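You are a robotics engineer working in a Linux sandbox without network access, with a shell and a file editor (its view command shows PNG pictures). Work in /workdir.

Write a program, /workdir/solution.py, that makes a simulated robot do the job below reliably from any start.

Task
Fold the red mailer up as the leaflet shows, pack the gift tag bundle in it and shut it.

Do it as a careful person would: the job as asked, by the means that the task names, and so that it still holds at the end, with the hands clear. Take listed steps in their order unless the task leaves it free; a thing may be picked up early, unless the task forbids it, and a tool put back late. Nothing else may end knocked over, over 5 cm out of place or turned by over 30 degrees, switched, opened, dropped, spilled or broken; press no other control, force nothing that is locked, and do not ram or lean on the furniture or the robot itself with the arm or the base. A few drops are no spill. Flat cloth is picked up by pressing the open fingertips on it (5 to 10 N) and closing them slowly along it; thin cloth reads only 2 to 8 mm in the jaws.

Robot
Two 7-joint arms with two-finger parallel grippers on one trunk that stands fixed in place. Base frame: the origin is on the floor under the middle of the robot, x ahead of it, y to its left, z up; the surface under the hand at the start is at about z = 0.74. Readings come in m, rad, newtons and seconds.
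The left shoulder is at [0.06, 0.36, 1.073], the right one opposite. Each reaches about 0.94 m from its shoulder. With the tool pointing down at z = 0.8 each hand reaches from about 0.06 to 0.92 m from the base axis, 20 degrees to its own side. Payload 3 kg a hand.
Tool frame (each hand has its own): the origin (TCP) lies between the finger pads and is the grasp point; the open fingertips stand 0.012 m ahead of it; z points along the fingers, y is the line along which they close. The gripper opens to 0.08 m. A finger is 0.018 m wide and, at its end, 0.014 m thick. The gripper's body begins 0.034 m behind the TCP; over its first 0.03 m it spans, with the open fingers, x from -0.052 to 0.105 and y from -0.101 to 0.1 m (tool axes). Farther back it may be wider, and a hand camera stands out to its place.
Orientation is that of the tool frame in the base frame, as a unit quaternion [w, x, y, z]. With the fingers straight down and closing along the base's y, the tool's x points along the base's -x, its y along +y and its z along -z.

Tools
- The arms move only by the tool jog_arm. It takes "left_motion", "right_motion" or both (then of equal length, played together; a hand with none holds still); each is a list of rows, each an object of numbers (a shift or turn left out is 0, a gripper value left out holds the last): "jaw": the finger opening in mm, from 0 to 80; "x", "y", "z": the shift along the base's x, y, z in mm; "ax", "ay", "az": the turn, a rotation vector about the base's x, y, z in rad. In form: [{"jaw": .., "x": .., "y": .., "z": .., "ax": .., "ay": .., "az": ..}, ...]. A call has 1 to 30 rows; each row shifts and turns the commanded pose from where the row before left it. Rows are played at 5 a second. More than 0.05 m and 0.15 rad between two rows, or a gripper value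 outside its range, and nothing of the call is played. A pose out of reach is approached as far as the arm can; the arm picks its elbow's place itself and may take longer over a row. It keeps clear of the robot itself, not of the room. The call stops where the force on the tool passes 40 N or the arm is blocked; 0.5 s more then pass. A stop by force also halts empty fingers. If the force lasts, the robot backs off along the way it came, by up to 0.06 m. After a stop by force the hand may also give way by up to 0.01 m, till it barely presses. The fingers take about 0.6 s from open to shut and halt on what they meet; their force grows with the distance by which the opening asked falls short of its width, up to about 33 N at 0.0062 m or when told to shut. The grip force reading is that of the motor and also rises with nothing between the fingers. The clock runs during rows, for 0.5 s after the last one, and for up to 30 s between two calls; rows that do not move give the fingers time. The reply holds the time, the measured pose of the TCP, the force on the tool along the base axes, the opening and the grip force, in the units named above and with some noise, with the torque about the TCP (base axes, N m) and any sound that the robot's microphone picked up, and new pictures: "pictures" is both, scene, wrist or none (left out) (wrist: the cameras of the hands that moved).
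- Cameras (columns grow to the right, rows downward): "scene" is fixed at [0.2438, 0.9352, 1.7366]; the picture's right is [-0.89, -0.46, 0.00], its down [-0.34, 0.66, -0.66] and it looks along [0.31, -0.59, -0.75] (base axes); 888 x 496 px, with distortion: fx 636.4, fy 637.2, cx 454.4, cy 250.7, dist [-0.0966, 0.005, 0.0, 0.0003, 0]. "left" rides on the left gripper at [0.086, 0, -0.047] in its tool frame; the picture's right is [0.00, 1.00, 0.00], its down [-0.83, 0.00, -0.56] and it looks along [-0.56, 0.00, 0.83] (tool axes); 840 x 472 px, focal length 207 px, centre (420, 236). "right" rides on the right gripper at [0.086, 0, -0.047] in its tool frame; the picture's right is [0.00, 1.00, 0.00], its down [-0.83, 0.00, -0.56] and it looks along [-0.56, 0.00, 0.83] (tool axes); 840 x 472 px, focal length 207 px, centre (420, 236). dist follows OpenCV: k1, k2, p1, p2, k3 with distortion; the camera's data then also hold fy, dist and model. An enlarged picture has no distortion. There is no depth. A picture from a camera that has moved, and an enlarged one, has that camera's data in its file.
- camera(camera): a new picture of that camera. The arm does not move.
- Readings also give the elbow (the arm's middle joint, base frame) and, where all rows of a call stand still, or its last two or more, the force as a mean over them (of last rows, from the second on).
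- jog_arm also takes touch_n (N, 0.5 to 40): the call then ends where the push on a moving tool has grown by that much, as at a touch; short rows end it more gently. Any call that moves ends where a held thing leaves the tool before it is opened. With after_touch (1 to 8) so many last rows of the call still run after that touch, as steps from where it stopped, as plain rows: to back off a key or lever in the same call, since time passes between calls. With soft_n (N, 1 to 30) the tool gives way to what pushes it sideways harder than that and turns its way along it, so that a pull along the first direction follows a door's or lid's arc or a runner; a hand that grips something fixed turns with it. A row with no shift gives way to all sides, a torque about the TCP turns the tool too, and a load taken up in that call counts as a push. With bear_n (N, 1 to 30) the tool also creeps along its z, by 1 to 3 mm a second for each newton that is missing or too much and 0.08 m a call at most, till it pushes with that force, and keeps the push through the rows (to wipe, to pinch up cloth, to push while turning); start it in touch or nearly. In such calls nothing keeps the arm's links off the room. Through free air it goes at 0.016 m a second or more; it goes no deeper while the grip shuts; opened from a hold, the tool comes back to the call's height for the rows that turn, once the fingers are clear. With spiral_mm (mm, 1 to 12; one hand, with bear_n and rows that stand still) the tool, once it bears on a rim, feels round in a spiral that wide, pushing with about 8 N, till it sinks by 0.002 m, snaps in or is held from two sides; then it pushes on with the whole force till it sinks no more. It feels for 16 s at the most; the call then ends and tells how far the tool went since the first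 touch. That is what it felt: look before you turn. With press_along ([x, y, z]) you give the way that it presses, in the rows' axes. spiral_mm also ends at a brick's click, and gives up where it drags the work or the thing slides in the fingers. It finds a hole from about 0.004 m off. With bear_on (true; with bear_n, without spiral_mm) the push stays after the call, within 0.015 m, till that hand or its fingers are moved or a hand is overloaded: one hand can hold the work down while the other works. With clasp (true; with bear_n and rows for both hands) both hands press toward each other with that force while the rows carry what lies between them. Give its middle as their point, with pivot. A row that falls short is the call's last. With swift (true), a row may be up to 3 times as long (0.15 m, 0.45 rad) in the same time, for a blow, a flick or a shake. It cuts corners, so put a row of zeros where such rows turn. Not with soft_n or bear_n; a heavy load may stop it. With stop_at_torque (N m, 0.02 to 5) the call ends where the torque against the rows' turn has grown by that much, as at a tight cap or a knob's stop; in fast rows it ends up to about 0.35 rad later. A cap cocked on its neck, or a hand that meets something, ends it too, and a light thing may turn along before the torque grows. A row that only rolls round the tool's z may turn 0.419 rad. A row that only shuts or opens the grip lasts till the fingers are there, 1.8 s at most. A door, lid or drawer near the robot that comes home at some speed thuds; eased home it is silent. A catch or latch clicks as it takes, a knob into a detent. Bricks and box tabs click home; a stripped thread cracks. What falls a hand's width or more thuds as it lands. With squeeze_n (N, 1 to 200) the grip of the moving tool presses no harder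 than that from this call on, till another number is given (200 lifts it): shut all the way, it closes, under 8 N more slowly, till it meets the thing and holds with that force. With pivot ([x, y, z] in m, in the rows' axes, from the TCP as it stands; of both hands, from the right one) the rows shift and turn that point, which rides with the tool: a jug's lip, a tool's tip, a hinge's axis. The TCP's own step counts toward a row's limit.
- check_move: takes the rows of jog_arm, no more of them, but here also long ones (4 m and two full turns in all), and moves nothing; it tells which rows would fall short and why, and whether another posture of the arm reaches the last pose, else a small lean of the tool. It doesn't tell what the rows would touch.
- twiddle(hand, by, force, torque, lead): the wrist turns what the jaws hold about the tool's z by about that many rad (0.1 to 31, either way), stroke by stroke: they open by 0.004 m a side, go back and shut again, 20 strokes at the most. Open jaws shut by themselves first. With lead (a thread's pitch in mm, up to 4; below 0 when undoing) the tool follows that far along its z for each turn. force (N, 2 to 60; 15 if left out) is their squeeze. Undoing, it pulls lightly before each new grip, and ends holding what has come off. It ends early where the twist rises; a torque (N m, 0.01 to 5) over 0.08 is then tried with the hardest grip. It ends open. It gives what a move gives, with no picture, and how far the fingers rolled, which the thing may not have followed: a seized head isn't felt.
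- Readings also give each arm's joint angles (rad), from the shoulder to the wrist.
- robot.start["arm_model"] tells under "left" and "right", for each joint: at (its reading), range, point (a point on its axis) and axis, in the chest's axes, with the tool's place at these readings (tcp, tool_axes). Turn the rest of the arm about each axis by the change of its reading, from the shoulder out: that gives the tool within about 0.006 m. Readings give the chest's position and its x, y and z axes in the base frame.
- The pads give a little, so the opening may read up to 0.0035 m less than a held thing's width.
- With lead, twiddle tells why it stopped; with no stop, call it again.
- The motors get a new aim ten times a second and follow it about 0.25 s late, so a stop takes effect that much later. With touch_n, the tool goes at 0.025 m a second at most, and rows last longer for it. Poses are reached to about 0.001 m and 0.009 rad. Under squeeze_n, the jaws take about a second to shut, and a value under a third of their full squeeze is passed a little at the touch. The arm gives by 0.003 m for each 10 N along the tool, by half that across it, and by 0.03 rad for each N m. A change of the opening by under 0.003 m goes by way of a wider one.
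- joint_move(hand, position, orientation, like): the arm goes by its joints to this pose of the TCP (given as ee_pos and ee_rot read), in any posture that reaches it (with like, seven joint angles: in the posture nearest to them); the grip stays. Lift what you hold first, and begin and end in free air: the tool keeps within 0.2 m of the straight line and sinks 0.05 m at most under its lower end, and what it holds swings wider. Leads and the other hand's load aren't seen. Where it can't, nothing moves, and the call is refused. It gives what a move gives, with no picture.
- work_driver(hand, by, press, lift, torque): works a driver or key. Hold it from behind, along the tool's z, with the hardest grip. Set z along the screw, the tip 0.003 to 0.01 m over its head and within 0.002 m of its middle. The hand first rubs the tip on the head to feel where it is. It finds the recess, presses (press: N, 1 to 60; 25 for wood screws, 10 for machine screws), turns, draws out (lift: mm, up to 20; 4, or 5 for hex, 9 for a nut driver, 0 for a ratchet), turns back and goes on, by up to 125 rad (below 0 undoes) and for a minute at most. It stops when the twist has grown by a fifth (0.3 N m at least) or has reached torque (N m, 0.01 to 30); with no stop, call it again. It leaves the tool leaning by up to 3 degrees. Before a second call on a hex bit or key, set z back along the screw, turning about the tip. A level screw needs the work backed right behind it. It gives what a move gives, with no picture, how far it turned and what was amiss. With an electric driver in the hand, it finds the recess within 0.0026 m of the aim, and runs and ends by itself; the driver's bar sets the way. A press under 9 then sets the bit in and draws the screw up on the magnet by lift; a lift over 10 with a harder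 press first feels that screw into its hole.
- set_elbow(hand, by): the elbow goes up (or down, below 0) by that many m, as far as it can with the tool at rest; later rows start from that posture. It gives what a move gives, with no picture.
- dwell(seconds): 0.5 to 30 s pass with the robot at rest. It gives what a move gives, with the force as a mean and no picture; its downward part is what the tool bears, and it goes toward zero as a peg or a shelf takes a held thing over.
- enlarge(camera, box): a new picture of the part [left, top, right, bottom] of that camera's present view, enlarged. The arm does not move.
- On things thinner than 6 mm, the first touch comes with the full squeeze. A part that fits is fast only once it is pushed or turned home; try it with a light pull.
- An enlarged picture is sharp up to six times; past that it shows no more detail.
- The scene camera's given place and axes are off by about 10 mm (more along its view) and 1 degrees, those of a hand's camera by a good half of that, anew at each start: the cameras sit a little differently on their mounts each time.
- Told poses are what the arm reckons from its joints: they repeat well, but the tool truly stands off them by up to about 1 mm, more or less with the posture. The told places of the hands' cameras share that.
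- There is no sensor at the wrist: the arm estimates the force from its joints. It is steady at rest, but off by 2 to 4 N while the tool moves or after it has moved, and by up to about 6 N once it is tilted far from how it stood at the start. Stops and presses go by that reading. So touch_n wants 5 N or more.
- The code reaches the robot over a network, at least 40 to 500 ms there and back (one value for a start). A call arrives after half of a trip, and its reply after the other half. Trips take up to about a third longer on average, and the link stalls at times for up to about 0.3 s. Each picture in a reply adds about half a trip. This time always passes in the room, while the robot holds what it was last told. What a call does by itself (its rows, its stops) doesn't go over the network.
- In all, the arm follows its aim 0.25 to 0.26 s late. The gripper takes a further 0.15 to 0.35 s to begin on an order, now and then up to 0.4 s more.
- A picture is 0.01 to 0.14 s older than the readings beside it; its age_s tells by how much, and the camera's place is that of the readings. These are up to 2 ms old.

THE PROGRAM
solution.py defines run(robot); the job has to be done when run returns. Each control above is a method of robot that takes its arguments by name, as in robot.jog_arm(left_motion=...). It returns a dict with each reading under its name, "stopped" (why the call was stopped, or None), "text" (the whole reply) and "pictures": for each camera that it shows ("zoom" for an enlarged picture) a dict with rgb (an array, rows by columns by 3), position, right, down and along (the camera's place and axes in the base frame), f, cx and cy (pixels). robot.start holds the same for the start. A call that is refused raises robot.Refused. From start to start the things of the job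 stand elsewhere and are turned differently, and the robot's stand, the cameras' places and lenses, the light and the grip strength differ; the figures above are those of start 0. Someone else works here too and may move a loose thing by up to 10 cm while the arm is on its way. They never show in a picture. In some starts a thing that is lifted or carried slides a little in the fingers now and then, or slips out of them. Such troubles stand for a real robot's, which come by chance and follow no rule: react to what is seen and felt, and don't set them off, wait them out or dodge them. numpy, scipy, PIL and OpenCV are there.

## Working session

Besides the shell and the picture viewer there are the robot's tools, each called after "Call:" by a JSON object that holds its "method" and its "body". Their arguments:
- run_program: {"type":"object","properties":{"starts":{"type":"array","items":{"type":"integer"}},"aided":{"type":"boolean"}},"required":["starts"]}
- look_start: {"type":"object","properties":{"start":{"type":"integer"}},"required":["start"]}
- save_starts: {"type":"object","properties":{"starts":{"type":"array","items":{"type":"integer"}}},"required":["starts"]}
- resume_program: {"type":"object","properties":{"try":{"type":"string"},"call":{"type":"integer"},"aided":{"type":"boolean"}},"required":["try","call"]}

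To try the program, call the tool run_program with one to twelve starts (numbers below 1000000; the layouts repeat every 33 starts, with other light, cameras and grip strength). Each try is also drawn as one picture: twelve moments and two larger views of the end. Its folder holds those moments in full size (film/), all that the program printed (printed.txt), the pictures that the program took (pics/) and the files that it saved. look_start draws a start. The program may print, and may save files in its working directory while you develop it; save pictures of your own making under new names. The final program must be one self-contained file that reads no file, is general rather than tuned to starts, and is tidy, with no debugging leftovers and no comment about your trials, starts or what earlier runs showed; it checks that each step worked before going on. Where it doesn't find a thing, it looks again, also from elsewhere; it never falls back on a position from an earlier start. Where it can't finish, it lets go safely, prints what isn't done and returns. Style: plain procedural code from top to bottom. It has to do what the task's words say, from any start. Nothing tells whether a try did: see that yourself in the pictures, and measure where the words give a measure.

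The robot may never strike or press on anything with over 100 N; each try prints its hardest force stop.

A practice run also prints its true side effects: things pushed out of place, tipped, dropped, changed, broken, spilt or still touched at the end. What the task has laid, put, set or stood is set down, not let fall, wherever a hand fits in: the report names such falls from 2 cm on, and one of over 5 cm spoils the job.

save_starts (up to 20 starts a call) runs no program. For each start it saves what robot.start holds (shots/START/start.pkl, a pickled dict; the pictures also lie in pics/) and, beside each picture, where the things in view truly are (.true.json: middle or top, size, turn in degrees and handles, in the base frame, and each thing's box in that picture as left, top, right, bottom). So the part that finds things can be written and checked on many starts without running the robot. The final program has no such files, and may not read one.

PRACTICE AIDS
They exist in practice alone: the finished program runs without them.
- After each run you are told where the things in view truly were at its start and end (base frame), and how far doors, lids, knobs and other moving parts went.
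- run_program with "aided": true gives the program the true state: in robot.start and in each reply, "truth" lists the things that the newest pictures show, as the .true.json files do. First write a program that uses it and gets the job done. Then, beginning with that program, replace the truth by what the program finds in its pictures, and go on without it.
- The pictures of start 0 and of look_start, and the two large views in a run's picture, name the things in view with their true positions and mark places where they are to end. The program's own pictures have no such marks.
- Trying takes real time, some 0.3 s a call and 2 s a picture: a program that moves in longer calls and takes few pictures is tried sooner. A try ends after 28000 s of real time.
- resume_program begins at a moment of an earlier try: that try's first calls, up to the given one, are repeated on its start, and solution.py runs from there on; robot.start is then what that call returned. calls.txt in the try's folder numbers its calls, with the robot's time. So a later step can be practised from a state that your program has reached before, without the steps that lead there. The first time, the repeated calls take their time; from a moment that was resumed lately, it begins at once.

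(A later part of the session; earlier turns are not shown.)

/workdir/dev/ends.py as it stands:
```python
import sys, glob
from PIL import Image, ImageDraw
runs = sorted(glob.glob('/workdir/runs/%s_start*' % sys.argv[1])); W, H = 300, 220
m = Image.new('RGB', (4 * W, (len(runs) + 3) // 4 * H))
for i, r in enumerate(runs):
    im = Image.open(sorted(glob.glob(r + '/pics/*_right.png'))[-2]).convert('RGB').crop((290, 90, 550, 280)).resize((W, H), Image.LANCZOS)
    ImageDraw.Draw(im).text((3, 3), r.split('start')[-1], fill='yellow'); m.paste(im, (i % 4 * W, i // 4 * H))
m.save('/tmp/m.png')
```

```bash
cd /workdir && cmp solution.py dev/solution_099.py && echo same && python dev/ends.py 099 && ls /tmp/m.png && wc -l solution.py
```

```text
same
/tmp/m.png
1034 solution.py
```

View /tmp/m.png

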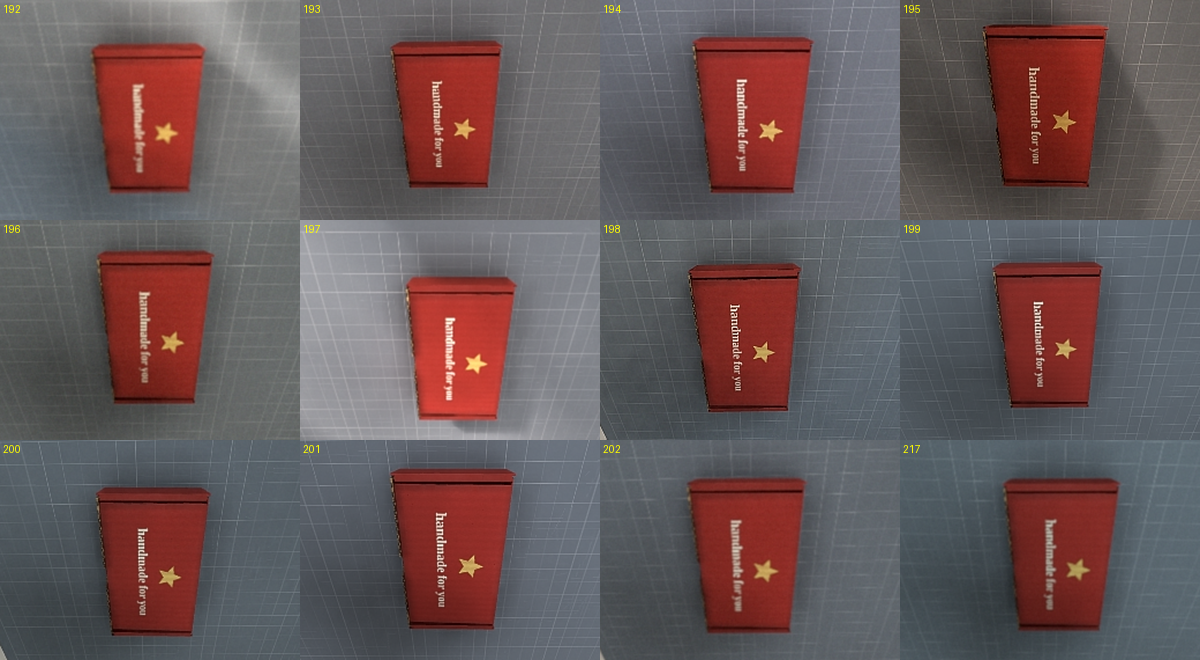

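Call:
{"method": "run_program", "body": {"starts": [203,204,205,206,207,208,209,210,211,212,213,214]}}

```text
start 203: the program ran to its end; ended at 772 s after 336 calls; force stops 0; side effects: none; picture: runs/100_start203/film.png
truly, at the start (base frame, m): red mailer middle [0.66, 0.12, 0.741], turned -70.0 degrees; gift tag bundle middle [0.729, -0.082, 0.752], turned 65.0 degrees; red mailer inside top [0.664, 0.122, 0.742], turned -70.0 degrees; red mailer right front ear middle [0.624, -0.006, 0.741], turned to 0.0 degrees (shut 90.0, open 0.0); red mailer left front ear middle [0.551, 0.194, 0.741], turned to 0.0 degrees (shut 90.0, open 0.0); red mailer left inner wall middle [0.604, 0.276, 0.741], turned to -0.0 degrees (shut 90.0, open 0.0); red mailer left wall top middle [0.613, 0.25, 0.741], turned to -0.0 degrees (shut 90.0, open 0.0); red mailer right inner wall middle [0.716, -0.035, 0.741], turned to -0.0 degrees (shut 90.0, open 0.0); red mailer left outer wall middle [0.622, 0.225, 0.741], turned to 0.0 degrees (shut 90.0, open 0.0); red mailer right wall top middle [0.707, -0.01, 0.741], turned to -0.0 degrees (shut 90.0, open 0.0); red mailer right outer wall middle [0.698, 0.016, 0.741], turned to 0.0 degrees (shut 90.0, open 0.0); red mailer front wall middle [0.587, 0.094, 0.741], turned to 0.0 degrees (shut 90.0, open 0.0); red mailer left back ear middle [0.696, 0.247, 0.741], turned to 0.0 degrees (shut 90.0, open 0.0); reindeer hind leg middle [0.652, -0.439, 0.754], turned -90.0 degrees; red mailer right back ear middle [0.769, 0.046, 0.741], turned to 0.0 degrees (shut 90.0, open 0.0); red mailer back wall middle [0.734, 0.147, 0.741], turned to -0.0 degrees (shut 90.0, open 0.0)
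truly, at the end (base frame, m): red mailer middle [0.614, 0.018, 0.741], turned 0.0 degrees; gift tag bundle middle [0.615, 0.023, 0.753], turned 92.0 degrees; red mailer inside top [0.614, 0.022, 0.742], turned 0.0 degrees; reindeer hind leg middle [0.652, -0.439, 0.754], turned -90.0 degrees; reindeer foreleg middle [0.652, -0.497, 0.754], turned -90.0 degrees; ribbed rest middle [0.652, -0.525, 0.746], turned 0.0 degrees; reindeer hind leg middle [0.652, -0.553, 0.754], turned -90.0 degrees; reindeer foreleg middle [0.652, -0.611, 0.754], turned -90.0 degrees; red mailer front wall middle [0.614, -0.036, 0.766], turned to 89.3 degrees (shut 90.0, open 0.0); red mailer tuck flap middle [0.614, -0.034, 0.765], turned to 88.4 degrees (shut 90.0, open 0.0); red mailer right front ear middle [0.698, -0.014, 0.765], turned to 89.5 degrees (shut 90.0, open 0.0); red mailer left front ear middle [0.53, -0.013, 0.765], turned to 89.5 degrees (shut 90.0, open 0.0); red mailer lid middle [0.614, 0.018, 0.789], turned to 91.1 degrees (shut 90.0, open 0.0); red mailer right wall top middle [0.698, 0.017, 0.791], turned to 88.1 degrees (shut 90.0, open 0.0); red mailer right lid wing middle [0.689, 0.016, 0.771], turned to 99.8 degrees (shut 90.0, open 0.0); red mailer left wall top middle [0.53, 0.018, 0.791], turned to 89.3 degrees (shut 90.0, open 0.0)
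truly, parts that move: red mailer right front ear turns from 90 (shut) to 0 (open) degrees: 0 at the start, -67.8 to 162.1 on the way, 89.5 at the end; red mailer left front ear turns from 90 (shut) to 0 (open) degrees: 0 at the start, -67.8 to 157.2 on the way, 89.5 at the end; red mailer left inner wall turns from 90 (shut) to 0 (open) degrees: -0 at the start, -0 to 101.6 on the way, 89.9 at the end; red mailer left wall top turns from 90 (shut) to 0 (open) degrees: -0 at the start, -0 to 101 on the way, 89.3 at the end; red mailer right inner wall turns from 90 (shut) to 0 (open) degrees: -0 at the start, -0 to 102.3 on the way, 91.1 at the end; red mailer left outer wall turns from 90 (shut) to 0 (open) degrees: 0 at the start, 0 to 90.5 on the way, 89.5 at the end; red mailer right wall top turns from 90 (shut) to 0 (open) degrees: -0 at the start, -0 to 101.3 on the way, 88.1 at the end; red mailer right outer wall turns from 90 (shut) to 0 (open) degrees: 0 at the start, 0 to 90.4 on the way, 89.4 at the end
The mailer is folded, packed and shut.

start 204: the program ran to its end; ended at 740 s after 348 calls; force stops 0; side effects: none; picture: runs/100_start204/film.png
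truly, at the start (base frame, m): red mailer middle [0.65, 0.033, 0.741], turned -12.0 degrees; gift tag bundle middle [0.719, -0.18, 0.751], turned 89.0 degrees; red mailer inside top [0.651, 0.037, 0.742], turned -12.0 degrees; red mailer left lid wing middle [0.588, 0.208, 0.741], turned to 0.0 degrees (shut 90.0, open 0.0); red mailer left back ear middle [0.561, 0.13, 0.741], turned to 0.0 degrees (shut 90.0, open 0.0); red mailer left inner wall middle [0.488, 0.067, 0.741], turned to 0.0 degrees (shut 90.0, open 0.0); red mailer left wall top middle [0.514, 0.061, 0.741], turned to 0.0 degrees (shut 90.0, open 0.0); red mailer lid middle [0.681, 0.186, 0.741], turned to -0.0 degrees (shut 90.0, open 0.0); red mailer left outer wall middle [0.541, 0.056, 0.741], turned to -0.0 degrees (shut 90.0, open 0.0); red mailer tuck flap middle [0.697, 0.259, 0.741], turned to -0.0 degrees (shut 90.0, open 0.0); red mailer back wall middle [0.666, 0.11, 0.741], turned to -0.0 degrees (shut 90.0, open 0.0); red mailer left front ear middle [0.53, -0.02, 0.741], turned to -0.0 degrees (shut 90.0, open 0.0); red mailer right lid wing middle [0.776, 0.169, 0.741], turned to 0.0 degrees (shut 90.0, open 0.0); red mailer right back ear middle [0.77, 0.087, 0.741], turned to 0.0 degrees (shut 90.0, open 0.0); red mailer front wall middle [0.634, -0.043, 0.741], turned to 0.0 degrees (shut 90.0, open 0.0); red mailer right outer wall middle [0.759, 0.011, 0.741], turned to -0.0 degrees (shut 90.0, open 0.0)
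truly, at the end (base frame, m): red mailer middle [0.609, 0.015, 0.741], turned -2.0 degrees; gift tag bundle middle [0.608, 0.023, 0.753], turned -91.0 degrees; red mailer inside top [0.61, 0.019, 0.742], turned -2.0 degrees; brush tree middle [0.662, 0.735, 0.78], turned -90.0 degrees; lamp post middle [0.567, 0.755, 0.778], turned -90.0 degrees; brush tree middle [0.747, 0.725, 0.78], turned -90.0 degrees; reindeer hind leg middle [0.652, -0.59, 0.754], turned -90.0 degrees; red mailer front wall middle [0.608, -0.038, 0.766], turned to 89.3 degrees (shut 90.0, open 0.0); red mailer tuck flap middle [0.608, -0.036, 0.765], turned to 88.4 degrees (shut 90.0, open 0.0); red mailer right front ear middle [0.692, -0.018, 0.765], turned to 89.5 degrees (shut 90.0, open 0.0); red mailer lid middle [0.609, 0.015, 0.789], turned to 91.1 degrees (shut 90.0, open 0.0); red mailer right wall top middle [0.693, 0.013, 0.791], turned to 88.8 degrees (shut 90.0, open 0.0); little snowman middle [0.547, 0.845, 0.77], turned -90.0 degrees; red mailer left front ear middle [0.525, -0.012, 0.765], turned to 89.5 degrees (shut 90.0, open 0.0); red mailer right lid wing middle [0.684, 0.012, 0.771], turned to 99.9 degrees (shut 90.0, open 0.0); red mailer right inner wall middle [0.69, 0.013, 0.767], turned to 90.4 degrees (shut 90.0, open 0.0)
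truly, parts that move: red mailer left lid wing turns from 90 (shut) to 0 (open) degrees: 0 at the start, 0 to 172 on the way, 99.3 at the end; red mailer left back ear turns from 90 (shut) to 0 (open) degrees: 0 at the start, -30.3 to 148.2 on the way, 89.5 at the end; red mailer left inner wall turns from 90 (shut) to 0 (open) degrees: 0 at the start, 0 to 112.4 on the way, 91.6 at the end; red mailer left wall top turns from 90 (shut) to 0 (open) degrees: 0 at the start, 0 to 88.7 on the way, 87.6 at the end; red mailer lid turns from 90 (shut) to 0 (open) degrees: -0 at the start, -41.3 to 91.1 on the way, 91.1 at the end; red mailer left outer wall turns from 90 (shut) to 0 (open) degrees: -0 at the start, -0 to 90.5 on the way, 89.5 at the end; red mailer tuck flap turns from 90 (shut) to 0 (open) degrees: -0 at the start, -0.1 to 109.1 on the way, 88.4 at the end; red mailer back wall turns from 90 (shut) to 0 (open) degrees: -0 at the start, -0.2 to 153.6 on the way, 91.2 at the end
The mailer is folded, packed and shut.

start 205: the program ran to its end; ended at 745 s after 303 calls; force stops 0; side effects: none; picture: runs/100_start205/film.png
truly, at the start (base frame, m): red mailer middle [0.594, -0.028, 0.741], turned -93.0 degrees; gift tag bundle middle [0.753, -0.243, 0.751], turned 155.0 degrees; red mailer inside top [0.598, -0.028, 0.742], turned -93.0 degrees; red mailer left back ear middle [0.676, 0.075, 0.741], turned to 0.0 degrees (shut 90.0, open 0.0); red mailer left inner wall middle [0.602, 0.137, 0.741], turned to 0.0 degrees (shut 90.0, open 0.0); red mailer left wall top middle [0.601, 0.111, 0.741], turned to 0.0 degrees (shut 90.0, open 0.0); red mailer left outer wall middle [0.599, 0.083, 0.741], turned to -0.0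 degrees (shut 90.0, open 0.0); red mailer left lid wing middle [0.756, 0.061, 0.741], turned to 0.0 degrees (shut 90.0, open 0.0); red mailer left front ear middle [0.522, 0.083, 0.741], turned to -0.0 degrees (shut 90.0, open 0.0); red mailer back wall middle [0.673, -0.031, 0.741], turned to -0.0 degrees (shut 90.0, open 0.0); red mailer lid middle [0.75, -0.035, 0.741], turned to -0.0 degrees (shut 90.0, open 0.0); red mailer right front ear middle [0.512, -0.13, 0.741], turned to -0.0 degrees (shut 90.0, open 0.0); red mailer right inner wall middle [0.586, -0.192, 0.741], turned to 0.0 degrees (shut 90.0, open 0.0); red mailer right wall top middle [0.588, -0.166, 0.741], turned to 0.0 degrees (shut 90.0, open 0.0); red mailer tuck flap middle [0.824, -0.039, 0.741], turned to -0.0 degrees (shut 90.0, open 0.0); red mailer right outer wall middle [0.589, -0.138, 0.741], turned to -0.0 degrees (shut 90.0, open 0.0)
truly, at the end (base frame, m): red mailer middle [0.661, 0.017, 0.741], turned 0.0 degrees; gift tag bundle middle [0.661, 0.021, 0.753], turned -89.0 degrees; red mailer inside top [0.661, 0.021, 0.742], turned 0.0 degrees; lamp post middle [0.617, 0.705, 0.778], turned -90.0 degrees; brush tree middle [0.712, 0.685, 0.78], turned -90.0 degrees; brush tree middle [0.797, 0.675, 0.78], turned -90.0 degrees; little snowman middle [0.597, 0.795, 0.77], turned -90.0 degrees; red mailer front wall middle [0.661, -0.037, 0.766], turned to 89.3 degrees (shut 90.0, open 0.0); red mailer tuck flap middle [0.661, -0.035, 0.765], turned to 88.3 degrees (shut 90.0, open 0.0); red mailer left front ear middle [0.577, -0.014, 0.765], turned to 89.5 degrees (shut 90.0, open 0.0); reindeer hind leg middle [0.702, -0.639, 0.754], turned -90.0 degrees; red mailer lid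 middle [0.661, 0.017, 0.789], turned to 91.1 degrees (shut 90.0, open 0.0); red mailer left wall top middle [0.577, 0.017, 0.791], turned to 90.1 degrees (shut 90.0, open 0.0); red mailer right front ear middle [0.744, -0.013, 0.765], turned to 89.5 degrees (shut 90.0, open 0.0); red mailer left lid wing middle [0.586, 0.016, 0.771], turned to 100.7 degrees (shut 90.0, open 0.0); red mailer left inner wall middle [0.58, 0.017, 0.766], turned to 89.1 degrees (shut 90.0, open 0.0)
truly, parts that move: red mailer left back ear turns from 90 (shut) to 0 (open) degrees: 0 at the start, -23.9 to 150.5 on the way, 89.5 at the end; red mailer left inner wall turns from 90 (shut) to 0 (open) degrees: 0 at the start, -0.1 to 109 on the way, 89.1 at the end; red mailer left wall top turns from 90 (shut) to 0 (open) degrees: 0 at the start, 0 to 103.4 on the way, 90.1 at the end; red mailer left outer wall turns from 90 (shut) to 0 (open) degrees: -0 at the start, -0 to 90.5 on the way, 89.5 at the end; red mailer left lid wing turns from 90 (shut) to 0 (open) degrees: 0 at the start, 0 to 172 on the way, 100.7 at the end; red mailer left front ear turns from 90 (shut) to 0 (open) degrees: -0 at the start, -54.3 to 158.1 on the way, 89.5 at the end; red mailer back wall turns from 90 (shut) to 0 (open) degrees: -0 at the start, -0 to 150.9 on the way, 91.1 at the end; red mailer lid turns from 90 (shut) to 0 (open) degrees: -0 at the start, -42.8 to 91.1 on the way, 91.1 at the end
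The mailer is folded, packed and shut.

start 206: the program ran to its end; ended at 777 s after 310 calls; force stops 0; side effects: none; picture: runs/100_start206/film.png
truly, at the start (base frame, m): red mailer middle [0.62, -0.023, 0.741], turned -125.0 degrees; gift tag bundle middle [0.721, -0.183, 0.753], turned 35.0 degrees; red mailer inside top [0.623, -0.025, 0.742], turned -125.0 degrees; red mailer left front ear middle [0.617, 0.109, 0.741], turned to -0.0 degrees (shut 90.0, open 0.0); red mailer left inner wall middle [0.714, 0.113, 0.741], turned to -0.0 degrees (shut 90.0, open 0.0); red mailer left wall top middle [0.698, 0.091, 0.741], turned to -0.0 degrees (shut 90.0, open 0.0); red mailer right back ear middle [0.622, -0.154, 0.741], turned to 0.0 degrees (shut 90.0, open 0.0); red mailer left outer wall middle [0.683, 0.069, 0.741], turned to -0.0 degrees (shut 90.0, open 0.0); red mailer front wall middle [0.555, 0.022, 0.741], turned to -0.0 degrees (shut 90.0, open 0.0); red mailer right inner wall middle [0.526, -0.159, 0.741], turned to -0.0 degrees (shut 90.0, open 0.0); red mailer right lid wing middle [0.695, -0.191, 0.741], turned to -0.0 degrees (shut 90.0, open 0.0); red mailer right wall top middle [0.541, -0.136, 0.741], turned to -0.0 degrees (shut 90.0, open 0.0); red mailer right outer wall middle [0.557, -0.114, 0.741], turned to 0.0 degrees (shut 90.0, open 0.0); red mailer left back ear middle [0.744, 0.021, 0.741], turned to 0.0 degrees (shut 90.0, open 0.0); red mailer back wall middle [0.684, -0.067, 0.741], turned to -0.0 degrees (shut 90.0, open 0.0); red mailer right front ear middle [0.496, -0.067, 0.741], turned to -0.0 degrees (shut 90.0, open 0.0)
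truly, at the end (base frame, m): red mailer middle [0.661, 0.016, 0.741], turned 0.0 degrees; gift tag bundle middle [0.662, 0.02, 0.753], turned 91.0 degrees; red mailer inside top [0.661, 0.02, 0.742], turned 0.0 degrees; reindeer hind leg middle [0.702, -0.54, 0.754], turned -90.0 degrees; lamp post middle [0.617, 0.805, 0.778], turned -90.0 degrees; brush tree middle [0.712, 0.785, 0.78], turned -90.0 degrees; reindeer foreleg middle [0.702, -0.597, 0.754], turned -90.0 degrees; red mailer front wall middle [0.661, -0.037, 0.766], turned to 90.1 degrees (shut 90.0, open 0.0); red mailer tuck flap middle [0.662, -0.035, 0.765], turned to 87.5 degrees (shut 90.0, open 0.0); brush tree middle [0.797, 0.775, 0.78], turned -90.0 degrees; ribbed rest middle [0.702, -0.625, 0.746], turned 0.0 degrees; red mailer left front ear middle [0.578, -0.014, 0.764], turned to 89.5 degrees (shut 90.0, open 0.0); red mailer lid middle [0.661, 0.017, 0.789], turned to 91.9 degrees (shut 90.0, open 0.0); red mailer left wall top middle [0.578, 0.016, 0.791], turned to 88.0 degrees (shut 90.0, open 0.0); reindeer hind leg middle [0.702, -0.654, 0.754], turned -90.0 degrees; red mailer right front ear middle [0.745, -0.014, 0.764], turned to 89.5 degrees (shut 90.0, open 0.0)
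truly, parts that move: red mailer left front ear turns from 90 (shut) to 0 (open) degrees: -0 at the start, -68.2 to 158.5 on the way, 89.5 at the end; red mailer left inner wall turns from 90 (shut) to 0 (open) degrees: -0 at the start, -0 to 107.9 on the way, 91.2 at the end; red mailer left wall top turns from 90 (shut) to 0 (open) degrees: -0 at the start, -0 to 102.4 on the way, 88 at the end; red mailer right back ear turns from 90 (shut) to 0 (open) degrees: 0 at the start, -11.1 to 151.4 on the way, 89.5 at the end; red mailer left outer wall turns from 90 (shut) to 0 (open) degrees: -0 at the start, -0 to 90.5 on the way, 89.5 at the end; red mailer front wall turns from 90 (shut) to 0 (open) degrees: -0 at the start, -0.1 to 160.2 on the way, 90.1 at the end; red mailer right inner wall turns from 90 (shut) to 0 (open) degrees: -0 at the start, -0 to 105.2 on the way, 91.5 at the end; red mailer right lid wing turns from 90 (shut) to 0 (open) degrees: -0 at the start, -1.5 to 172 on the way, 100.1 at the end
The mailer is folded, packed and shut.

start 207: the program ran to its end; ended at 693 s after 309 calls; force stops 0; side effects: none; picture: runs/100_start207/film.png
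truly, at the start (base frame, m): red mailer middle [0.583, 0.178, 0.741], turned -28.0 degrees; gift tag bundle middle [0.609, -0.099, 0.751], turned -25.0 degrees; red mailer inside top [0.585, 0.182, 0.742], turned -28.0 degrees; red mailer left inner wall middle [0.437, 0.255, 0.741], turned to 0.0 degrees (shut 90.0, open 0.0); red mailer left wall top middle [0.46, 0.243, 0.741], turned to 0.0 degrees (shut 90.0, open 0.0); red mailer left outer wall middle [0.485, 0.23, 0.741], turned to -0.0 degrees (shut 90.0, open 0.0); red mailer left back ear middle [0.524, 0.296, 0.741], turned to 0.0 degrees (shut 90.0, open 0.0); red mailer left front ear middle [0.453, 0.16, 0.741], turned to -0.0 degrees (shut 90.0, open 0.0); red mailer left lid wing middle [0.571, 0.363, 0.741], turned to 0.0 degrees (shut 90.0, open 0.0); red mailer back wall middle [0.619, 0.248, 0.741], turned to -0.0 degrees (shut 90.0, open 0.0); red mailer front wall middle [0.547, 0.109, 0.741], turned to 0.0 degrees (shut 90.0, open 0.0); red mailer lid middle [0.655, 0.316, 0.741], turned to -0.0 degrees (shut 90.0, open 0.0); red mailer right front ear middle [0.642, 0.061, 0.741], turned to -0.0 degrees (shut 90.0, open 0.0); red mailer tuck flap middle [0.69, 0.382, 0.741], turned to -0.0 degrees (shut 90.0, open 0.0); red mailer right back ear middle [0.713, 0.197, 0.741], turned to 0.0 degrees (shut 90.0, open 0.0); red mailer right outer wall middle [0.681, 0.127, 0.741], turned to -0.0 degrees (shut 90.0, open 0.0)
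truly, at the end (base frame, m): red mailer middle [0.562, 0.016, 0.741], turned -1.0 degrees; gift tag bundle middle [0.56, 0.019, 0.753], turned 91.0 degrees; red mailer inside top [0.562, 0.02, 0.742], turned -1.0 degrees; reindeer hind leg middle [0.602, -0.539, 0.754], turned -90.0 degrees; brush tree middle [0.612, 0.785, 0.78], turned -90.0 degrees; brush tree middle [0.697, 0.775, 0.78], turned -90.0 degrees; reindeer foreleg middle [0.602, -0.597, 0.754], turned -90.0 degrees; lamp post middle [0.517, 0.805, 0.778], turned -90.0 degrees; red mailer front wall middle [0.561, -0.038, 0.766], turned to 89.4 degrees (shut 90.0, open 0.0); red mailer tuck flap middle [0.561, -0.036, 0.765], turned to 88.2 degrees (shut 90.0, open 0.0); ribbed rest middle [0.602, -0.625, 0.746], turned 0.0 degrees; red mailer right front ear middle [0.645, -0.016, 0.765], turned to 89.5 degrees (shut 90.0, open 0.0); red mailer right wall top middle [0.646, 0.015, 0.791], turned to 87.2 degrees (shut 90.0, open 0.0); reindeer hind leg middle [0.602, -0.653, 0.754], turned -90.0 degrees; red mailer lid middle [0.562, 0.016, 0.789], turned to 91.2 degrees (shut 90.0, open 0.0); red mailer right lid wing middle [0.637, 0.014, 0.771], turned to 99.3 degrees (shut 90.0, open 0.0)
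truly, parts that move: red mailer left inner wall turns from 90 (shut) to 0 (open) degrees: 0 at the start, 0 to 105.6 on the way, 91.7 at the end; red mailer left wall top turns from 90 (shut) to 0 (open) degrees: 0 at the start, 0 to 88.7 on the way, 87.5 at the end; red mailer left outer wall turns from 90 (shut) to 0 (open) degrees: -0 at the start, -0 to 90.4 on the way, 89.5 at the end; red mailer left back ear turns from 90 (shut) to 0 (open) degrees: 0 at the start, -30.2 to 149.9 on the way, 89.5 at the end; red mailer left front ear turns from 90 (shut) to 0 (open) degrees: -0 at the start, -72 to 156.8 on the way, 89.5 at the end; red mailer left lid wing turns from 90 (shut) to 0 (open) degrees: 0 at the start, 0 to 172 on the way, 99.3 at the end; red mailer back wall turns from 90 (shut) to 0 (open) degrees: -0 at the start, -0.1 to 153.6 on the way, 91 at the end; red mailer front wall turns from 90 (shut) to 0 (open) degrees: 0 at the start, 0 to 161.4 on the way, 89.4 at the end
The mailer is folded, packed and shut.

start 208: the program ran to its end; ended at 877 s after 332 calls; force stops 0; side effects: none; picture: runs/100_start208/film.png
truly, at the start (base frame, m): red mailer middle [0.667, -0.009, 0.741], turned 7.0 degrees; gift tag bundle middle [0.791, -0.174, 0.751], turned 18.0 degrees; red mailer inside top [0.666, -0.005, 0.742], turned 7.0 degrees; red mailer left lid wing middle [0.551, 0.135, 0.741], turned to 0.0 degrees (shut 90.0, open 0.0); red mailer left back ear middle [0.551, 0.053, 0.741], turned to 0.0 degrees (shut 90.0, open 0.0); red mailer lid middle [0.646, 0.145, 0.741], turned to -0.0 degrees (shut 90.0, open 0.0); red mailer tuck flap middle [0.637, 0.219, 0.741], turned to -0.0 degrees (shut 90.0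, open 0.0); red mailer left inner wall middle [0.503, -0.031, 0.741], turned to 0.0 degrees (shut 90.0, open 0.0); red mailer left wall top middle [0.529, -0.027, 0.741], turned to 0.0 degrees (shut 90.0, open 0.0); red mailer back wall middle [0.656, 0.069, 0.741], turned to -0.0 degrees (shut 90.0, open 0.0); red mailer left outer wall middle [0.557, -0.024, 0.741], turned to -0.0 degrees (shut 90.0, open 0.0); red mailer right lid wing middle [0.741, 0.16, 0.741], turned to 0.0 degrees (shut 90.0, open 0.0); red mailer left front ear middle [0.571, -0.099, 0.741], turned to -0.0 degrees (shut 90.0, open 0.0); red mailer right back ear middle [0.762, 0.081, 0.741], turned to 0.0 degrees (shut 90.0, open 0.0); red mailer front wall middle [0.677, -0.087, 0.741], turned to 0.0 degrees (shut 90.0, open 0.0); red mailer right outer wall middle [0.777, 0.005, 0.741], turned to -0.0 degrees (shut 90.0, open 0.0)
truly, at the end (base frame, m): red mailer middle [0.612, 0.019, 0.741], turned -1.0 degrees; gift tag bundle middle [0.611, 0.023, 0.753], turned 90.0 degrees; red mailer inside top [0.612, 0.023, 0.742], turned -1.0 degrees; brush tree middle [0.662, 0.685, 0.78], turned -90.0 degrees; lamp post middle [0.567, 0.705, 0.778], turned -90.0 degrees; brush tree middle [0.747, 0.675, 0.78], turned -90.0 degrees; little snowman middle [0.547, 0.795, 0.77], turned -90.0 degrees; red mailer front wall middle [0.612, -0.035, 0.766], turned to 89.3 degrees (shut 90.0, open 0.0); red mailer tuck flap middle [0.612, -0.032, 0.765], turned to 88.3 degrees (shut 90.0, open 0.0); red mailer right front ear middle [0.695, -0.012, 0.765], turned to 89.5 degrees (shut 90.0, open 0.0); red mailer left front ear middle [0.528, -0.01, 0.765], turned to 89.5 degrees (shut 90.0, open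 0.0); red mailer lid middle [0.612, 0.019, 0.789], turned to 91.1 degrees (shut 90.0, open 0.0); red mailer right wall top middle [0.696, 0.018, 0.791], turned to 87.6 degrees (shut 90.0, open 0.0); red mailer right lid wing middle [0.686, 0.017, 0.771], turned to 101.3 degrees (shut 90.0, open 0.0); red mailer left wall top middle [0.528, 0.02, 0.791], turned to 88.6 degrees (shut 90.0, open 0.0); red mailer right inner wall middle [0.693, 0.018, 0.767], turned to 91.6 degrees (shut 90.0, open 0.0)
truly, parts that move: red mailer left lid wing turns from 90 (shut) to 0 (open) degrees: 0 at the start, 0 to 172 on the way, 100.6 at the end; red mailer left back ear turns from 90 (shut) to 0 (open) degrees: 0 at the start, -26.8 to 150.3 on the way, 89.5 at the end; red mailer lid turns from 90 (shut) to 0 (open) degrees: -0 at the start, -38.7 to 91.1 on the way, 91.1 at the end; red mailer tuck flap turns from 90 (shut) to 0 (open) degrees: -0 at the start, -0.1 to 110.4 on the way, 88.3 at the end; red mailer left inner wall turns from 90 (shut) to 0 (open) degrees: 0 at the start, 0 to 101.1 on the way, 90.6 at the end; red mailer left wall top turns from 90 (shut) to 0 (open) degrees: 0 at the start, 0 to 94.5 on the way, 88.6 at the end; red mailer back wall turns from 90 (shut) to 0 (open) degrees: -0 at the start, -0.1 to 151.9 on the way, 91.1 at the end; red mailer left outer wall turns from 90 (shut) to 0 (open) degrees: -0 at the start, -0 to 90.3 on the way, 89.5 at the end
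The mailer is folded, packed and shut.

start 209: the program ran to its end; ended at 711 s after 323 calls; force stops 5, the hardest at 40 N; side effects: none; picture: runs/100_start209/film.png
truly, at the start (base frame, m): red mailer middle [0.525, -0.088, 0.741], turned -20.0 degrees; gift tag bundle middle [0.628, -0.337, 0.751], turned -155.0 degrees; red mailer inside top [0.526, -0.084, 0.742], turned -20.0 degrees; red mailer right lid wing middle [0.669, 0.027, 0.741], turned to 0.0 degrees (shut 90.0, open 0.0); red mailer right back ear middle [0.651, -0.053, 0.741], turned to 0.0 degrees (shut 90.0, open 0.0); red mailer lid middle [0.579, 0.058, 0.741], turned to -0.0 degrees (shut 90.0, open 0.0); red mailer tuck flap middle [0.605, 0.128, 0.741], turned to -0.0 degrees (shut 90.0, open 0.0); red mailer back wall middle [0.552, -0.014, 0.741], turned to -0.0 degrees (shut 90.0, open 0.0); red mailer right outer wall middle [0.629, -0.127, 0.741], turned to -0.0 degrees (shut 90.0, open 0.0); red mailer right wall top middle [0.654, -0.136, 0.741], turned to 0.0 degrees (shut 90.0, open 0.0); leaflet middle [0.934, -0.033, 0.871], turned -91.0 degrees; red mailer right inner wall middle [0.679, -0.145, 0.741], turned to 0.0 degrees (shut 90.0, open 0.0); red mailer left lid wing middle [0.489, 0.093, 0.741], turned to 0.0 degrees (shut 90.0, open 0.0); red mailer front wall middle [0.497, -0.161, 0.741], turned to 0.0 degrees (shut 90.0, open 0.0); red mailer right front ear middle [0.598, -0.197, 0.741], turned to -0.0 degrees (shut 90.0, open 0.0); red mailer left back ear middle [0.451, 0.021, 0.741], turned to 0.0 degrees (shut 90.0, open 0.0)
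truly, at the end (base frame, m): red mailer middle [0.562, 0.015, 0.741], turned 0.0 degrees; gift tag bundle middle [0.564, 0.017, 0.753], turned -90.0 degrees; red mailer inside top [0.562, 0.019, 0.742], turned 0.0 degrees; brush tree middle [0.612, 0.685, 0.78], turned -90.0 degrees; brush tree middle [0.697, 0.675, 0.78], turned -90.0 degrees; lamp post middle [0.517, 0.705, 0.778], turned -90.0 degrees; red mailer front wall middle [0.562, -0.038, 0.766], turned to 89.2 degrees (shut 90.0, open 0.0); red mailer tuck flap middle [0.562, -0.036, 0.765], turned to 88.5 degrees (shut 90.0, open 0.0); little snowman middle [0.497, 0.795, 0.77], turned -90.0 degrees; red mailer right front ear middle [0.645, -0.016, 0.765], turned to 89.5 degrees (shut 90.0, open 0.0); red mailer right wall top middle [0.646, 0.015, 0.791], turned to 87.3 degrees (shut 90.0, open 0.0); red mailer lid middle [0.562, 0.016, 0.789], turned to 91.0 degrees (shut 90.0, open 0.0); red mailer right lid wing middle [0.637, 0.014, 0.771], turned to 98.7 degrees (shut 90.0, open 0.0); red mailer right inner wall middle [0.643, 0.015, 0.767], turned to 91.9 degrees (shut 90.0, open 0.0); red mailer right outer wall middle [0.648, 0.015, 0.766], turned to 89.5 degrees (shut 90.0, open 0.0); red mailer left wall top middle [0.478, 0.016, 0.791], turned to 88.7 degrees (shut 90.0, open 0.0)
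truly, parts that move: red mailer right lid wing turns from 90 (shut) to 0 (open) degrees: 0 at the start, -1.4 to 172 on the way, 98.7 at the end; red mailer right back ear turns from 90 (shut) to 0 (open) degrees: 0 at the start, -13.3 to 149 on the way, 89.5 at the end; red mailer lid turns from 90 (shut) to 0 (open) degrees: -0 at the start, -40.6 to 91 on the way, 91 at the end; red mailer tuck flap turns from 90 (shut) to 0 (open) degrees: -0 at the start, -0.4 to 107.4 on the way, 88.5 at the end; red mailer back wall turns from 90 (shut) to 0 (open) degrees: -0 at the start, -0.1 to 154.3 on the way, 91.2 at the end; red mailer right outer wall turns from 90 (shut) to 0 (open) degrees: -0 at the start, -0 to 90.4 on the way, 89.5 at the end; red mailer right wall top turns from 90 (shut) to 0 (open) degrees: 0 at the start, 0 to 97.6 on the way, 87.3 at the end; red mailer right inner wall turns from 90 (shut) to 0 (open) degrees: 0 at the start, 0 to 105.1 on the way, 91.9 at the end
The mailer is folded, packed and shut.

start 210: the program ran to its end; ended at 718 s after 326 calls; force stops 1, the hardest at 40 N; side effects: none; picture: runs/100_start210/film.png
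truly, at the start (base frame, m): red mailer middle [0.587, 0.108, 0.741], turned -43.0 degrees; gift tag bundle middle [0.634, -0.118, 0.751], turned 140.0 degrees; red mailer inside top [0.59, 0.111, 0.742], turned -43.0 degrees; red mailer left inner wall middle [0.466, 0.22, 0.741], turned to 0.0 degrees (shut 90.0, open 0.0); red mailer left wall top middle [0.486, 0.202, 0.741], turned to 0.0 degrees (shut 90.0, open 0.0); red mailer left back ear middle [0.561, 0.237, 0.741], turned to 0.0 degrees (shut 90.0, open 0.0); red mailer left outer wall middle [0.506, 0.184, 0.741], turned to -0.0 degrees (shut 90.0, open 0.0); red mailer left lid wing middle [0.624, 0.289, 0.741], turned to 0.0 degrees (shut 90.0, open 0.0); red mailer left front ear middle [0.457, 0.124, 0.741], turned to -0.0 degrees (shut 90.0, open 0.0); red mailer back wall middle [0.641, 0.166, 0.741], turned to -0.0 degrees (shut 90.0, open 0.0); red mailer lid middle [0.693, 0.223, 0.741], turned to -0.0 degrees (shut 90.0, open 0.0); red mailer front wall middle [0.534, 0.051, 0.741], turned to 0.0 degrees (shut 90.0, open 0.0); red mailer tuck flap middle [0.744, 0.277, 0.741], turned to -0.0 degrees (shut 90.0, open 0.0); red mailer right front ear middle [0.613, -0.02, 0.741], turned to -0.0 degrees (shut 90.0, open 0.0); red mailer right back ear middle [0.718, 0.093, 0.741], turned to 0.0 degrees (shut 90.0, open 0.0); red mailer right outer wall middle [0.669, 0.033, 0.741], turned to -0.0 degrees (shut 90.0, open 0.0)
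truly, at the end (base frame, m): red mailer middle [0.61, 0.014, 0.741], turned -1.0 degrees; gift tag bundle middle [0.61, 0.02, 0.753], turned -91.0 degrees; red mailer inside top [0.61, 0.018, 0.742], turned -1.0 degrees; reindeer hind leg middle [0.652, -0.49, 0.754], turned -90.0 degrees; reindeer foreleg middle [0.652, -0.547, 0.754], turned -90.0 degrees; ribbed rest middle [0.652, -0.575, 0.746], turned 0.0 degrees; reindeer hind leg middle [0.652, -0.604, 0.754], turned -90.0 degrees; red mailer front wall middle [0.609, -0.04, 0.766], turned to 89.4 degrees (shut 90.0, open 0.0); red mailer tuck flap middle [0.61, -0.038, 0.765], turned to 88.2 degrees (shut 90.0, open 0.0); red mailer right front ear middle [0.693, -0.018, 0.765], turned to 89.5 degrees (shut 90.0, open 0.0); brush tree middle [0.662, 0.835, 0.78], turned -90.0 degrees; red mailer lid middle [0.61, 0.014, 0.789], turned to 91.2 degrees (shut 90.0, open 0.0); red mailer left front ear middle [0.526, -0.016, 0.765], turned to 89.5 degrees (shut 90.0, open 0.0); red mailer right wall top middle [0.694, 0.013, 0.791], turned to 88.2 degrees (shut 90.0, open 0.0); brush tree middle [0.747, 0.825, 0.78], turned -90.0 degrees; lamp post middle [0.567, 0.855, 0.778], turned -90.0 degrees
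truly, parts that move: red mailer left inner wall turns from 90 (shut) to 0 (open) degrees: 0 at the start, 0 to 107.7 on the way, 92.2 at the end; red mailer left wall top turns from 90 (shut) to 0 (open) degrees: 0 at the start, 0 to 89.5 on the way, 87 at the end; red mailer left back ear turns from 90 (shut) to 0 (open) degrees: 0 at the start, -29.8 to 152.4 on the way, 89.5 at the end; red mailer left outer wall turns from 90 (shut) to 0 (open) degrees: -0 at the start, -0 to 90.5 on the way, 89.5 at the end; red mailer left lid wing turns from 90 (shut) to 0 (open) degrees: 0 at the start, 0 to 172 on the way, 100.3 at the end; red mailer left front ear turns from 90 (shut) to 0 (open) degrees: -0 at the start, -72.2 to 159.8 on the way, 89.5 at the end; red mailer back wall turns from 90 (shut) to 0 (open) degrees: -0 at the start, -0.2 to 153.5 on the way, 91 at the end; red mailer lid turns from 90 (shut) to 0 (open) degrees: -0 at the start, -40.8 to 91.2 on the way, 91.2 at the end
The mailer is folded, packed and shut.

start 211: the program ran to its end; ended at 779 s after 340 calls; force stops 1, the hardest at 40 N; side effects: none; picture: runs/100_start211/film.png
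truly, at the start (base frame, m): red mailer middle [0.554, 0.076, 0.741], turned -118.0 degrees; gift tag bundle middle [0.743, -0.147, 0.751], turned 67.0 degrees; red mailer inside top [0.557, 0.074, 0.742], turned -118.0 degrees; red mailer left inner wall middle [0.631, 0.222, 0.741], turned to 0.0 degrees (shut 90.0, open 0.0); red mailer left wall top middle [0.619, 0.198, 0.741], turned to 0.0 degrees (shut 90.0, open 0.0); red mailer left front ear middle [0.536, 0.206, 0.741], turned to -0.0 degrees (shut 90.0, open 0.0); red mailer left outer wall middle [0.606, 0.174, 0.741], turned to -0.0 degrees (shut 90.0, open 0.0); red mailer right inner wall middle [0.476, -0.07, 0.741], turned to 0.0 degrees (shut 90.0, open 0.0); red mailer right wall top middle [0.489, -0.046, 0.741], turned to 0.0 degrees (shut 90.0, open 0.0); red mailer right back ear middle [0.571, -0.054, 0.741], turned to 0.0 degrees (shut 90.0, open 0.0); red mailer right outer wall middle [0.501, -0.022, 0.741], turned to -0.0 degrees (shut 90.0, open 0.0); red mailer left back ear middle [0.672, 0.134, 0.741], turned to 0.0 degrees (shut 90.0, open 0.0); red mailer right lid wing middle [0.648, -0.083, 0.741], turned to 0.0 degrees (shut 90.0, open 0.0); red mailer front wall middle [0.485, 0.113, 0.741], turned to 0.0 degrees (shut 90.0, open 0.0); red mailer right front ear middle [0.436, 0.018, 0.741], turned to -0.0 degrees (shut 90.0, open 0.0); red mailer back wall middle [0.623, 0.039, 0.741], turned to -0.0 degrees (shut 90.0, open 0.0)
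truly, at the end (base frame, m): red mailer middle [0.513, 0.016, 0.741], turned 0.0 degrees; gift tag bundle middle [0.512, 0.017, 0.753], turned 90.0 degrees; red mailer inside top [0.513, 0.02, 0.742], turned 0.0 degrees; brush tree middle [0.647, 0.725, 0.78], turned -90.0 degrees; brush tree middle [0.562, 0.735, 0.78], turned -90.0 degrees; lamp post middle [0.467, 0.755, 0.778], turned -90.0 degrees; red mailer front wall middle [0.512, -0.038, 0.766], turned to 89.7 degrees (shut 90.0, open 0.0); red mailer right front ear middle [0.596, -0.016, 0.765], turned to 89.5 degrees (shut 90.0, open 0.0); red mailer tuck flap middle [0.513, -0.036, 0.765], turned to 88.0 degrees (shut 90.0, open 0.0); red mailer right wall top middle [0.597, 0.015, 0.791], turned to 88.1 degrees (shut 90.0, open 0.0); red mailer right lid wing middle [0.587, 0.014, 0.771], turned to 99.7 degrees (shut 90.0, open 0.0); red mailer right outer wall middle [0.599, 0.015, 0.766], turned to 89.5 degrees (shut 90.0, open 0.0); red mailer right inner wall middle [0.594, 0.015, 0.767], turned to 91.1 degrees (shut 90.0, open 0.0); red mailer lid middle [0.513, 0.016, 0.789], turned to 91.5 degrees (shut 90.0, open 0.0); little snowman middle [0.447, 0.845, 0.77], turned -90.0 degrees; red mailer left front ear middle [0.429, -0.014, 0.765], turned to 89.5 degrees (shut 90.0, open 0.0)
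truly, parts that move: red mailer left inner wall turns from 90 (shut) to 0 (open) degrees: 0 at the start, -0.1 to 108 on the way, 91.5 at the end; red mailer left wall top turns from 90 (shut) to 0 (open) degrees: 0 at the start, 0 to 89.5 on the way, 87.6 at the end; red mailer left front ear turns from 90 (shut) to 0 (open) degrees: -0 at the start, -71.7 to 159.3 on the way, 89.5 at the end; red mailer left outer wall turns from 90 (shut) to 0 (open) degrees: -0 at the start, -0 to 90.4 on the way, 89.5 at the end; red mailer right inner wall turns from 90 (shut) to 0 (open) degrees: 0 at the start, 0 to 108.1 on the way, 91.1 at the end; red mailer right wall top turns from 90 (shut) to 0 (open) degrees: 0 at the start, 0 to 96.3 on the way, 88.1 at the end; red mailer right back ear turns from 90 (shut) to 0 (open) degrees: 0 at the start, -12.5 to 153.6 on the way, 89.5 at the end; red mailer right outer wall turns from 90 (shut) to 0 (open) degrees: -0 at the start, -0 to 90.4 on the way, 89.5 at the end
The mailer is folded, packed and shut.

start 212: the program ran to its end; ended at 733 s after 302 calls; force stops 0; side effects: none; picture: runs/100_start212/film.png
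truly, at the start (base frame, m): red mailer middle [0.534, 0.185, 0.741], turned -87.0 degrees; gift tag bundle middle [0.668, -0.098, 0.751], turned -52.0 degrees; red mailer inside top [0.538, 0.185, 0.742], turned -87.0 degrees; red mailer left inner wall middle [0.526, 0.35, 0.741], turned to 0.0 degrees (shut 90.0, open 0.0); red mailer left wall top middle [0.527, 0.323, 0.741], turned to 0.0 degrees (shut 90.0, open 0.0); red mailer left outer wall middle [0.529, 0.296, 0.741], turned to -0.0 degrees (shut 90.0, open 0.0); red mailer left front ear middle [0.452, 0.287, 0.741], turned to -0.0 degrees (shut 90.0, open 0.0); red mailer left back ear middle [0.606, 0.295, 0.741], turned to 0.0 degrees (shut 90.0, open 0.0); red mailer front wall middle [0.456, 0.181, 0.741], turned to 0.0 degrees (shut 90.0, open 0.0); red mailer back wall middle [0.613, 0.189, 0.741], turned to -0.0 degrees (shut 90.0, open 0.0); red mailer left lid wing middle [0.687, 0.289, 0.741], turned to 0.0 degrees (shut 90.0, open 0.0); red mailer right inner wall middle [0.542, 0.02, 0.741], turned to 0.0 degrees (shut 90.0, open 0.0); red mailer right wall top middle [0.541, 0.047, 0.741], turned to 0.0 degrees (shut 90.0, open 0.0); red mailer right front ear middle [0.463, 0.075, 0.741], turned to -0.0 degrees (shut 90.0, open 0.0); red mailer right outer wall middle [0.54, 0.074, 0.741], turned to -0.0 degrees (shut 90.0, open 0.0); red mailer lid middle [0.69, 0.193, 0.741], turned to -0.0 degrees (shut 90.0, open 0.0)
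truly, at the end (base frame, m): red mailer middle [0.56, 0.016, 0.741], turned 0.0 degrees; gift tag bundle middle [0.56, 0.016, 0.753], turned 90.0 degrees; red mailer inside top [0.56, 0.02, 0.742], turned 0.0 degrees; reindeer hind leg middle [0.602, -0.49, 0.754], turned -90.0 degrees; reindeer foreleg middle [0.602, -0.547, 0.754], turned -90.0 degrees; ribbed rest middle [0.602, -0.575, 0.746], turned 0.0 degrees; red mailer front wall middle [0.56, -0.038, 0.766], turned to 89.4 degrees (shut 90.0, open 0.0); red mailer tuck flap middle [0.56, -0.036, 0.765], turned to 88.3 degrees (shut 90.0, open 0.0); brush tree middle [0.612, 0.835, 0.78], turned -90.0 degrees; red mailer right front ear middle [0.643, -0.015, 0.765], turned to 89.5 degrees (shut 90.0, open 0.0); brush tree middle [0.697, 0.825, 0.78], turned -90.0 degrees; red mailer right wall top middle [0.644, 0.016, 0.791], turned to 87.8 degrees (shut 90.0, open 0.0); red mailer lid middle [0.56, 0.016, 0.789], turned to 91.2 degrees (shut 90.0, open 0.0); red mailer right lid wing middle [0.634, 0.015, 0.771], turned to 99.7 degrees (shut 90.0, open 0.0); red mailer right inner wall middle [0.641, 0.016, 0.767], turned to 91.4 degrees (shut 90.0, open 0.0); lamp post middle [0.517, 0.855, 0.778], turned -90.0 degrees
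truly, parts that move: red mailer left inner wall turns from 90 (shut) to 0 (open) degrees: 0 at the start, 0 to 104.4 on the way, 91.2 at the end; red mailer left wall top turns from 90 (shut) to 0 (open) degrees: 0 at the start, 0 to 98.9 on the way, 88 at the end; red mailer left outer wall turns from 90 (shut) to 0 (open) degrees: -0 at the start, -0 to 90.5 on the way, 89.5 at the end; red mailer left front ear turns from 90 (shut) to 0 (open) degrees: -0 at the start, -68.7 to 157.5 on the way, 89.5 at the end; red mailer left back ear turns from 90 (shut) to 0 (open) degrees: 0 at the start, -30.5 to 150.9 on the way, 89.5 at the end; red mailer front wall turns from 90 (shut) to 0 (open) degrees: 0 at the start, -0.1 to 160.4 on the way, 89.4 at the end; red mailer back wall turns from 90 (shut) to 0 (open) degrees: -0 at the start, -0 to 153.7 on the way, 91 at the end; red mailer left lid wing turns from 90 (shut) to 0 (open) degrees: 0 at the start, 0 to 172 on the way, 100.4 at the end
The mailer is folded, packed and shut.

start 213: the program ran to its end; ended at 53 s after 30 calls; force stops 0; side effects: none; picture: runs/100_start213/film.png
truly, at the start (base frame, m): red mailer middle [0.595, 0.052, 0.741], turned -17.0 degrees; gift tag bundle middle [0.664, -0.204, 0.751], turned 82.0 degrees; red mailer inside top [0.596, 0.056, 0.742], turned -17.0 degrees; red mailer left back ear middle [0.515, 0.156, 0.741], turned to 0.0 degrees (shut 90.0, open 0.0); red mailer left lid wing middle [0.549, 0.231, 0.741], turned to 0.0 degrees (shut 90.0, open 0.0); red mailer left outer wall middle [0.489, 0.084, 0.741], turned to -0.0 degrees (shut 90.0, open 0.0); red mailer left wall top middle [0.463, 0.092, 0.741], turned to 0.0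 degrees (shut 90.0, open 0.0); red mailer back wall middle [0.618, 0.127, 0.741], turned to -0.0 degrees (shut 90.0, open 0.0); red mailer left inner wall middle [0.437, 0.1, 0.741], turned to 0.0 degrees (shut 90.0, open 0.0); red mailer lid middle [0.64, 0.201, 0.741], turned to -0.0 degrees (shut 90.0, open 0.0); red mailer front wall middle [0.572, -0.023, 0.741], turned to 0.0 degrees (shut 90.0, open 0.0); red mailer right front ear middle [0.675, -0.053, 0.741], turned to -0.0 degrees (shut 90.0, open 0.0); red mailer tuck flap middle [0.662, 0.272, 0.741], turned to -0.0 degrees (shut 90.0, open 0.0); red mailer left front ear middle [0.471, 0.009, 0.741], turned to -0.0 degrees (shut 90.0, open 0.0); red mailer right lid wing middle [0.733, 0.175, 0.741], turned to 0.0 degrees (shut 90.0, open 0.0); red mailer right back ear middle [0.719, 0.094, 0.741], turned to 0.0 degrees (shut 90.0, open 0.0)
truly, at the end (base frame, m): red mailer middle [0.595, 0.052, 0.741], turned -17.0 degrees; gift tag bundle middle [0.664, -0.204, 0.751], turned 82.0 degrees; red mailer inside top [0.596, 0.056, 0.742], turned -17.0 degrees; red mailer front wall middle [0.572, -0.023, 0.741], turned to 0.0 degrees (shut 90.0, open 0.0); red mailer back wall middle [0.618, 0.127, 0.741], turned to -0.0 degrees (shut 90.0, open 0.0); red mailer right outer wall middle [0.701, 0.02, 0.741], turned to -0.0 degrees (shut 90.0, open 0.0); red mailer right front ear middle [0.675, -0.053, 0.741], turned to -0.0 degrees (shut 90.0, open 0.0); red mailer left outer wall middle [0.489, 0.084, 0.741], turned to -0.0 degrees (shut 90.0, open 0.0); red mailer right wall top middle [0.727, 0.012, 0.741], turned to 0.0 degrees (shut 90.0, open 0.0); red mailer left front ear middle [0.471,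 0.009, 0.741], turned to -0.0 degrees (shut 90.0, open 0.0); red mailer right back ear middle [0.719, 0.094, 0.741], turned to 0.0 degrees (shut 90.0, open 0.0); red mailer left back ear middle [0.515, 0.156, 0.741], turned to 0.0 degrees (shut 90.0, open 0.0); red mailer left wall top middle [0.463, 0.092, 0.741], turned to 0.0 degrees (shut 90.0, open 0.0); red mailer right inner wall middle [0.753, 0.004, 0.741], turned to 0.0 degrees (shut 90.0, open 0.0); red mailer lid middle [0.64, 0.201, 0.741], turned to -0.0 degrees (shut 90.0, open 0.0); red mailer left inner wall middle [0.437, 0.1, 0.741], turned to 0.0 degrees (shut 90.0, open 0.0)
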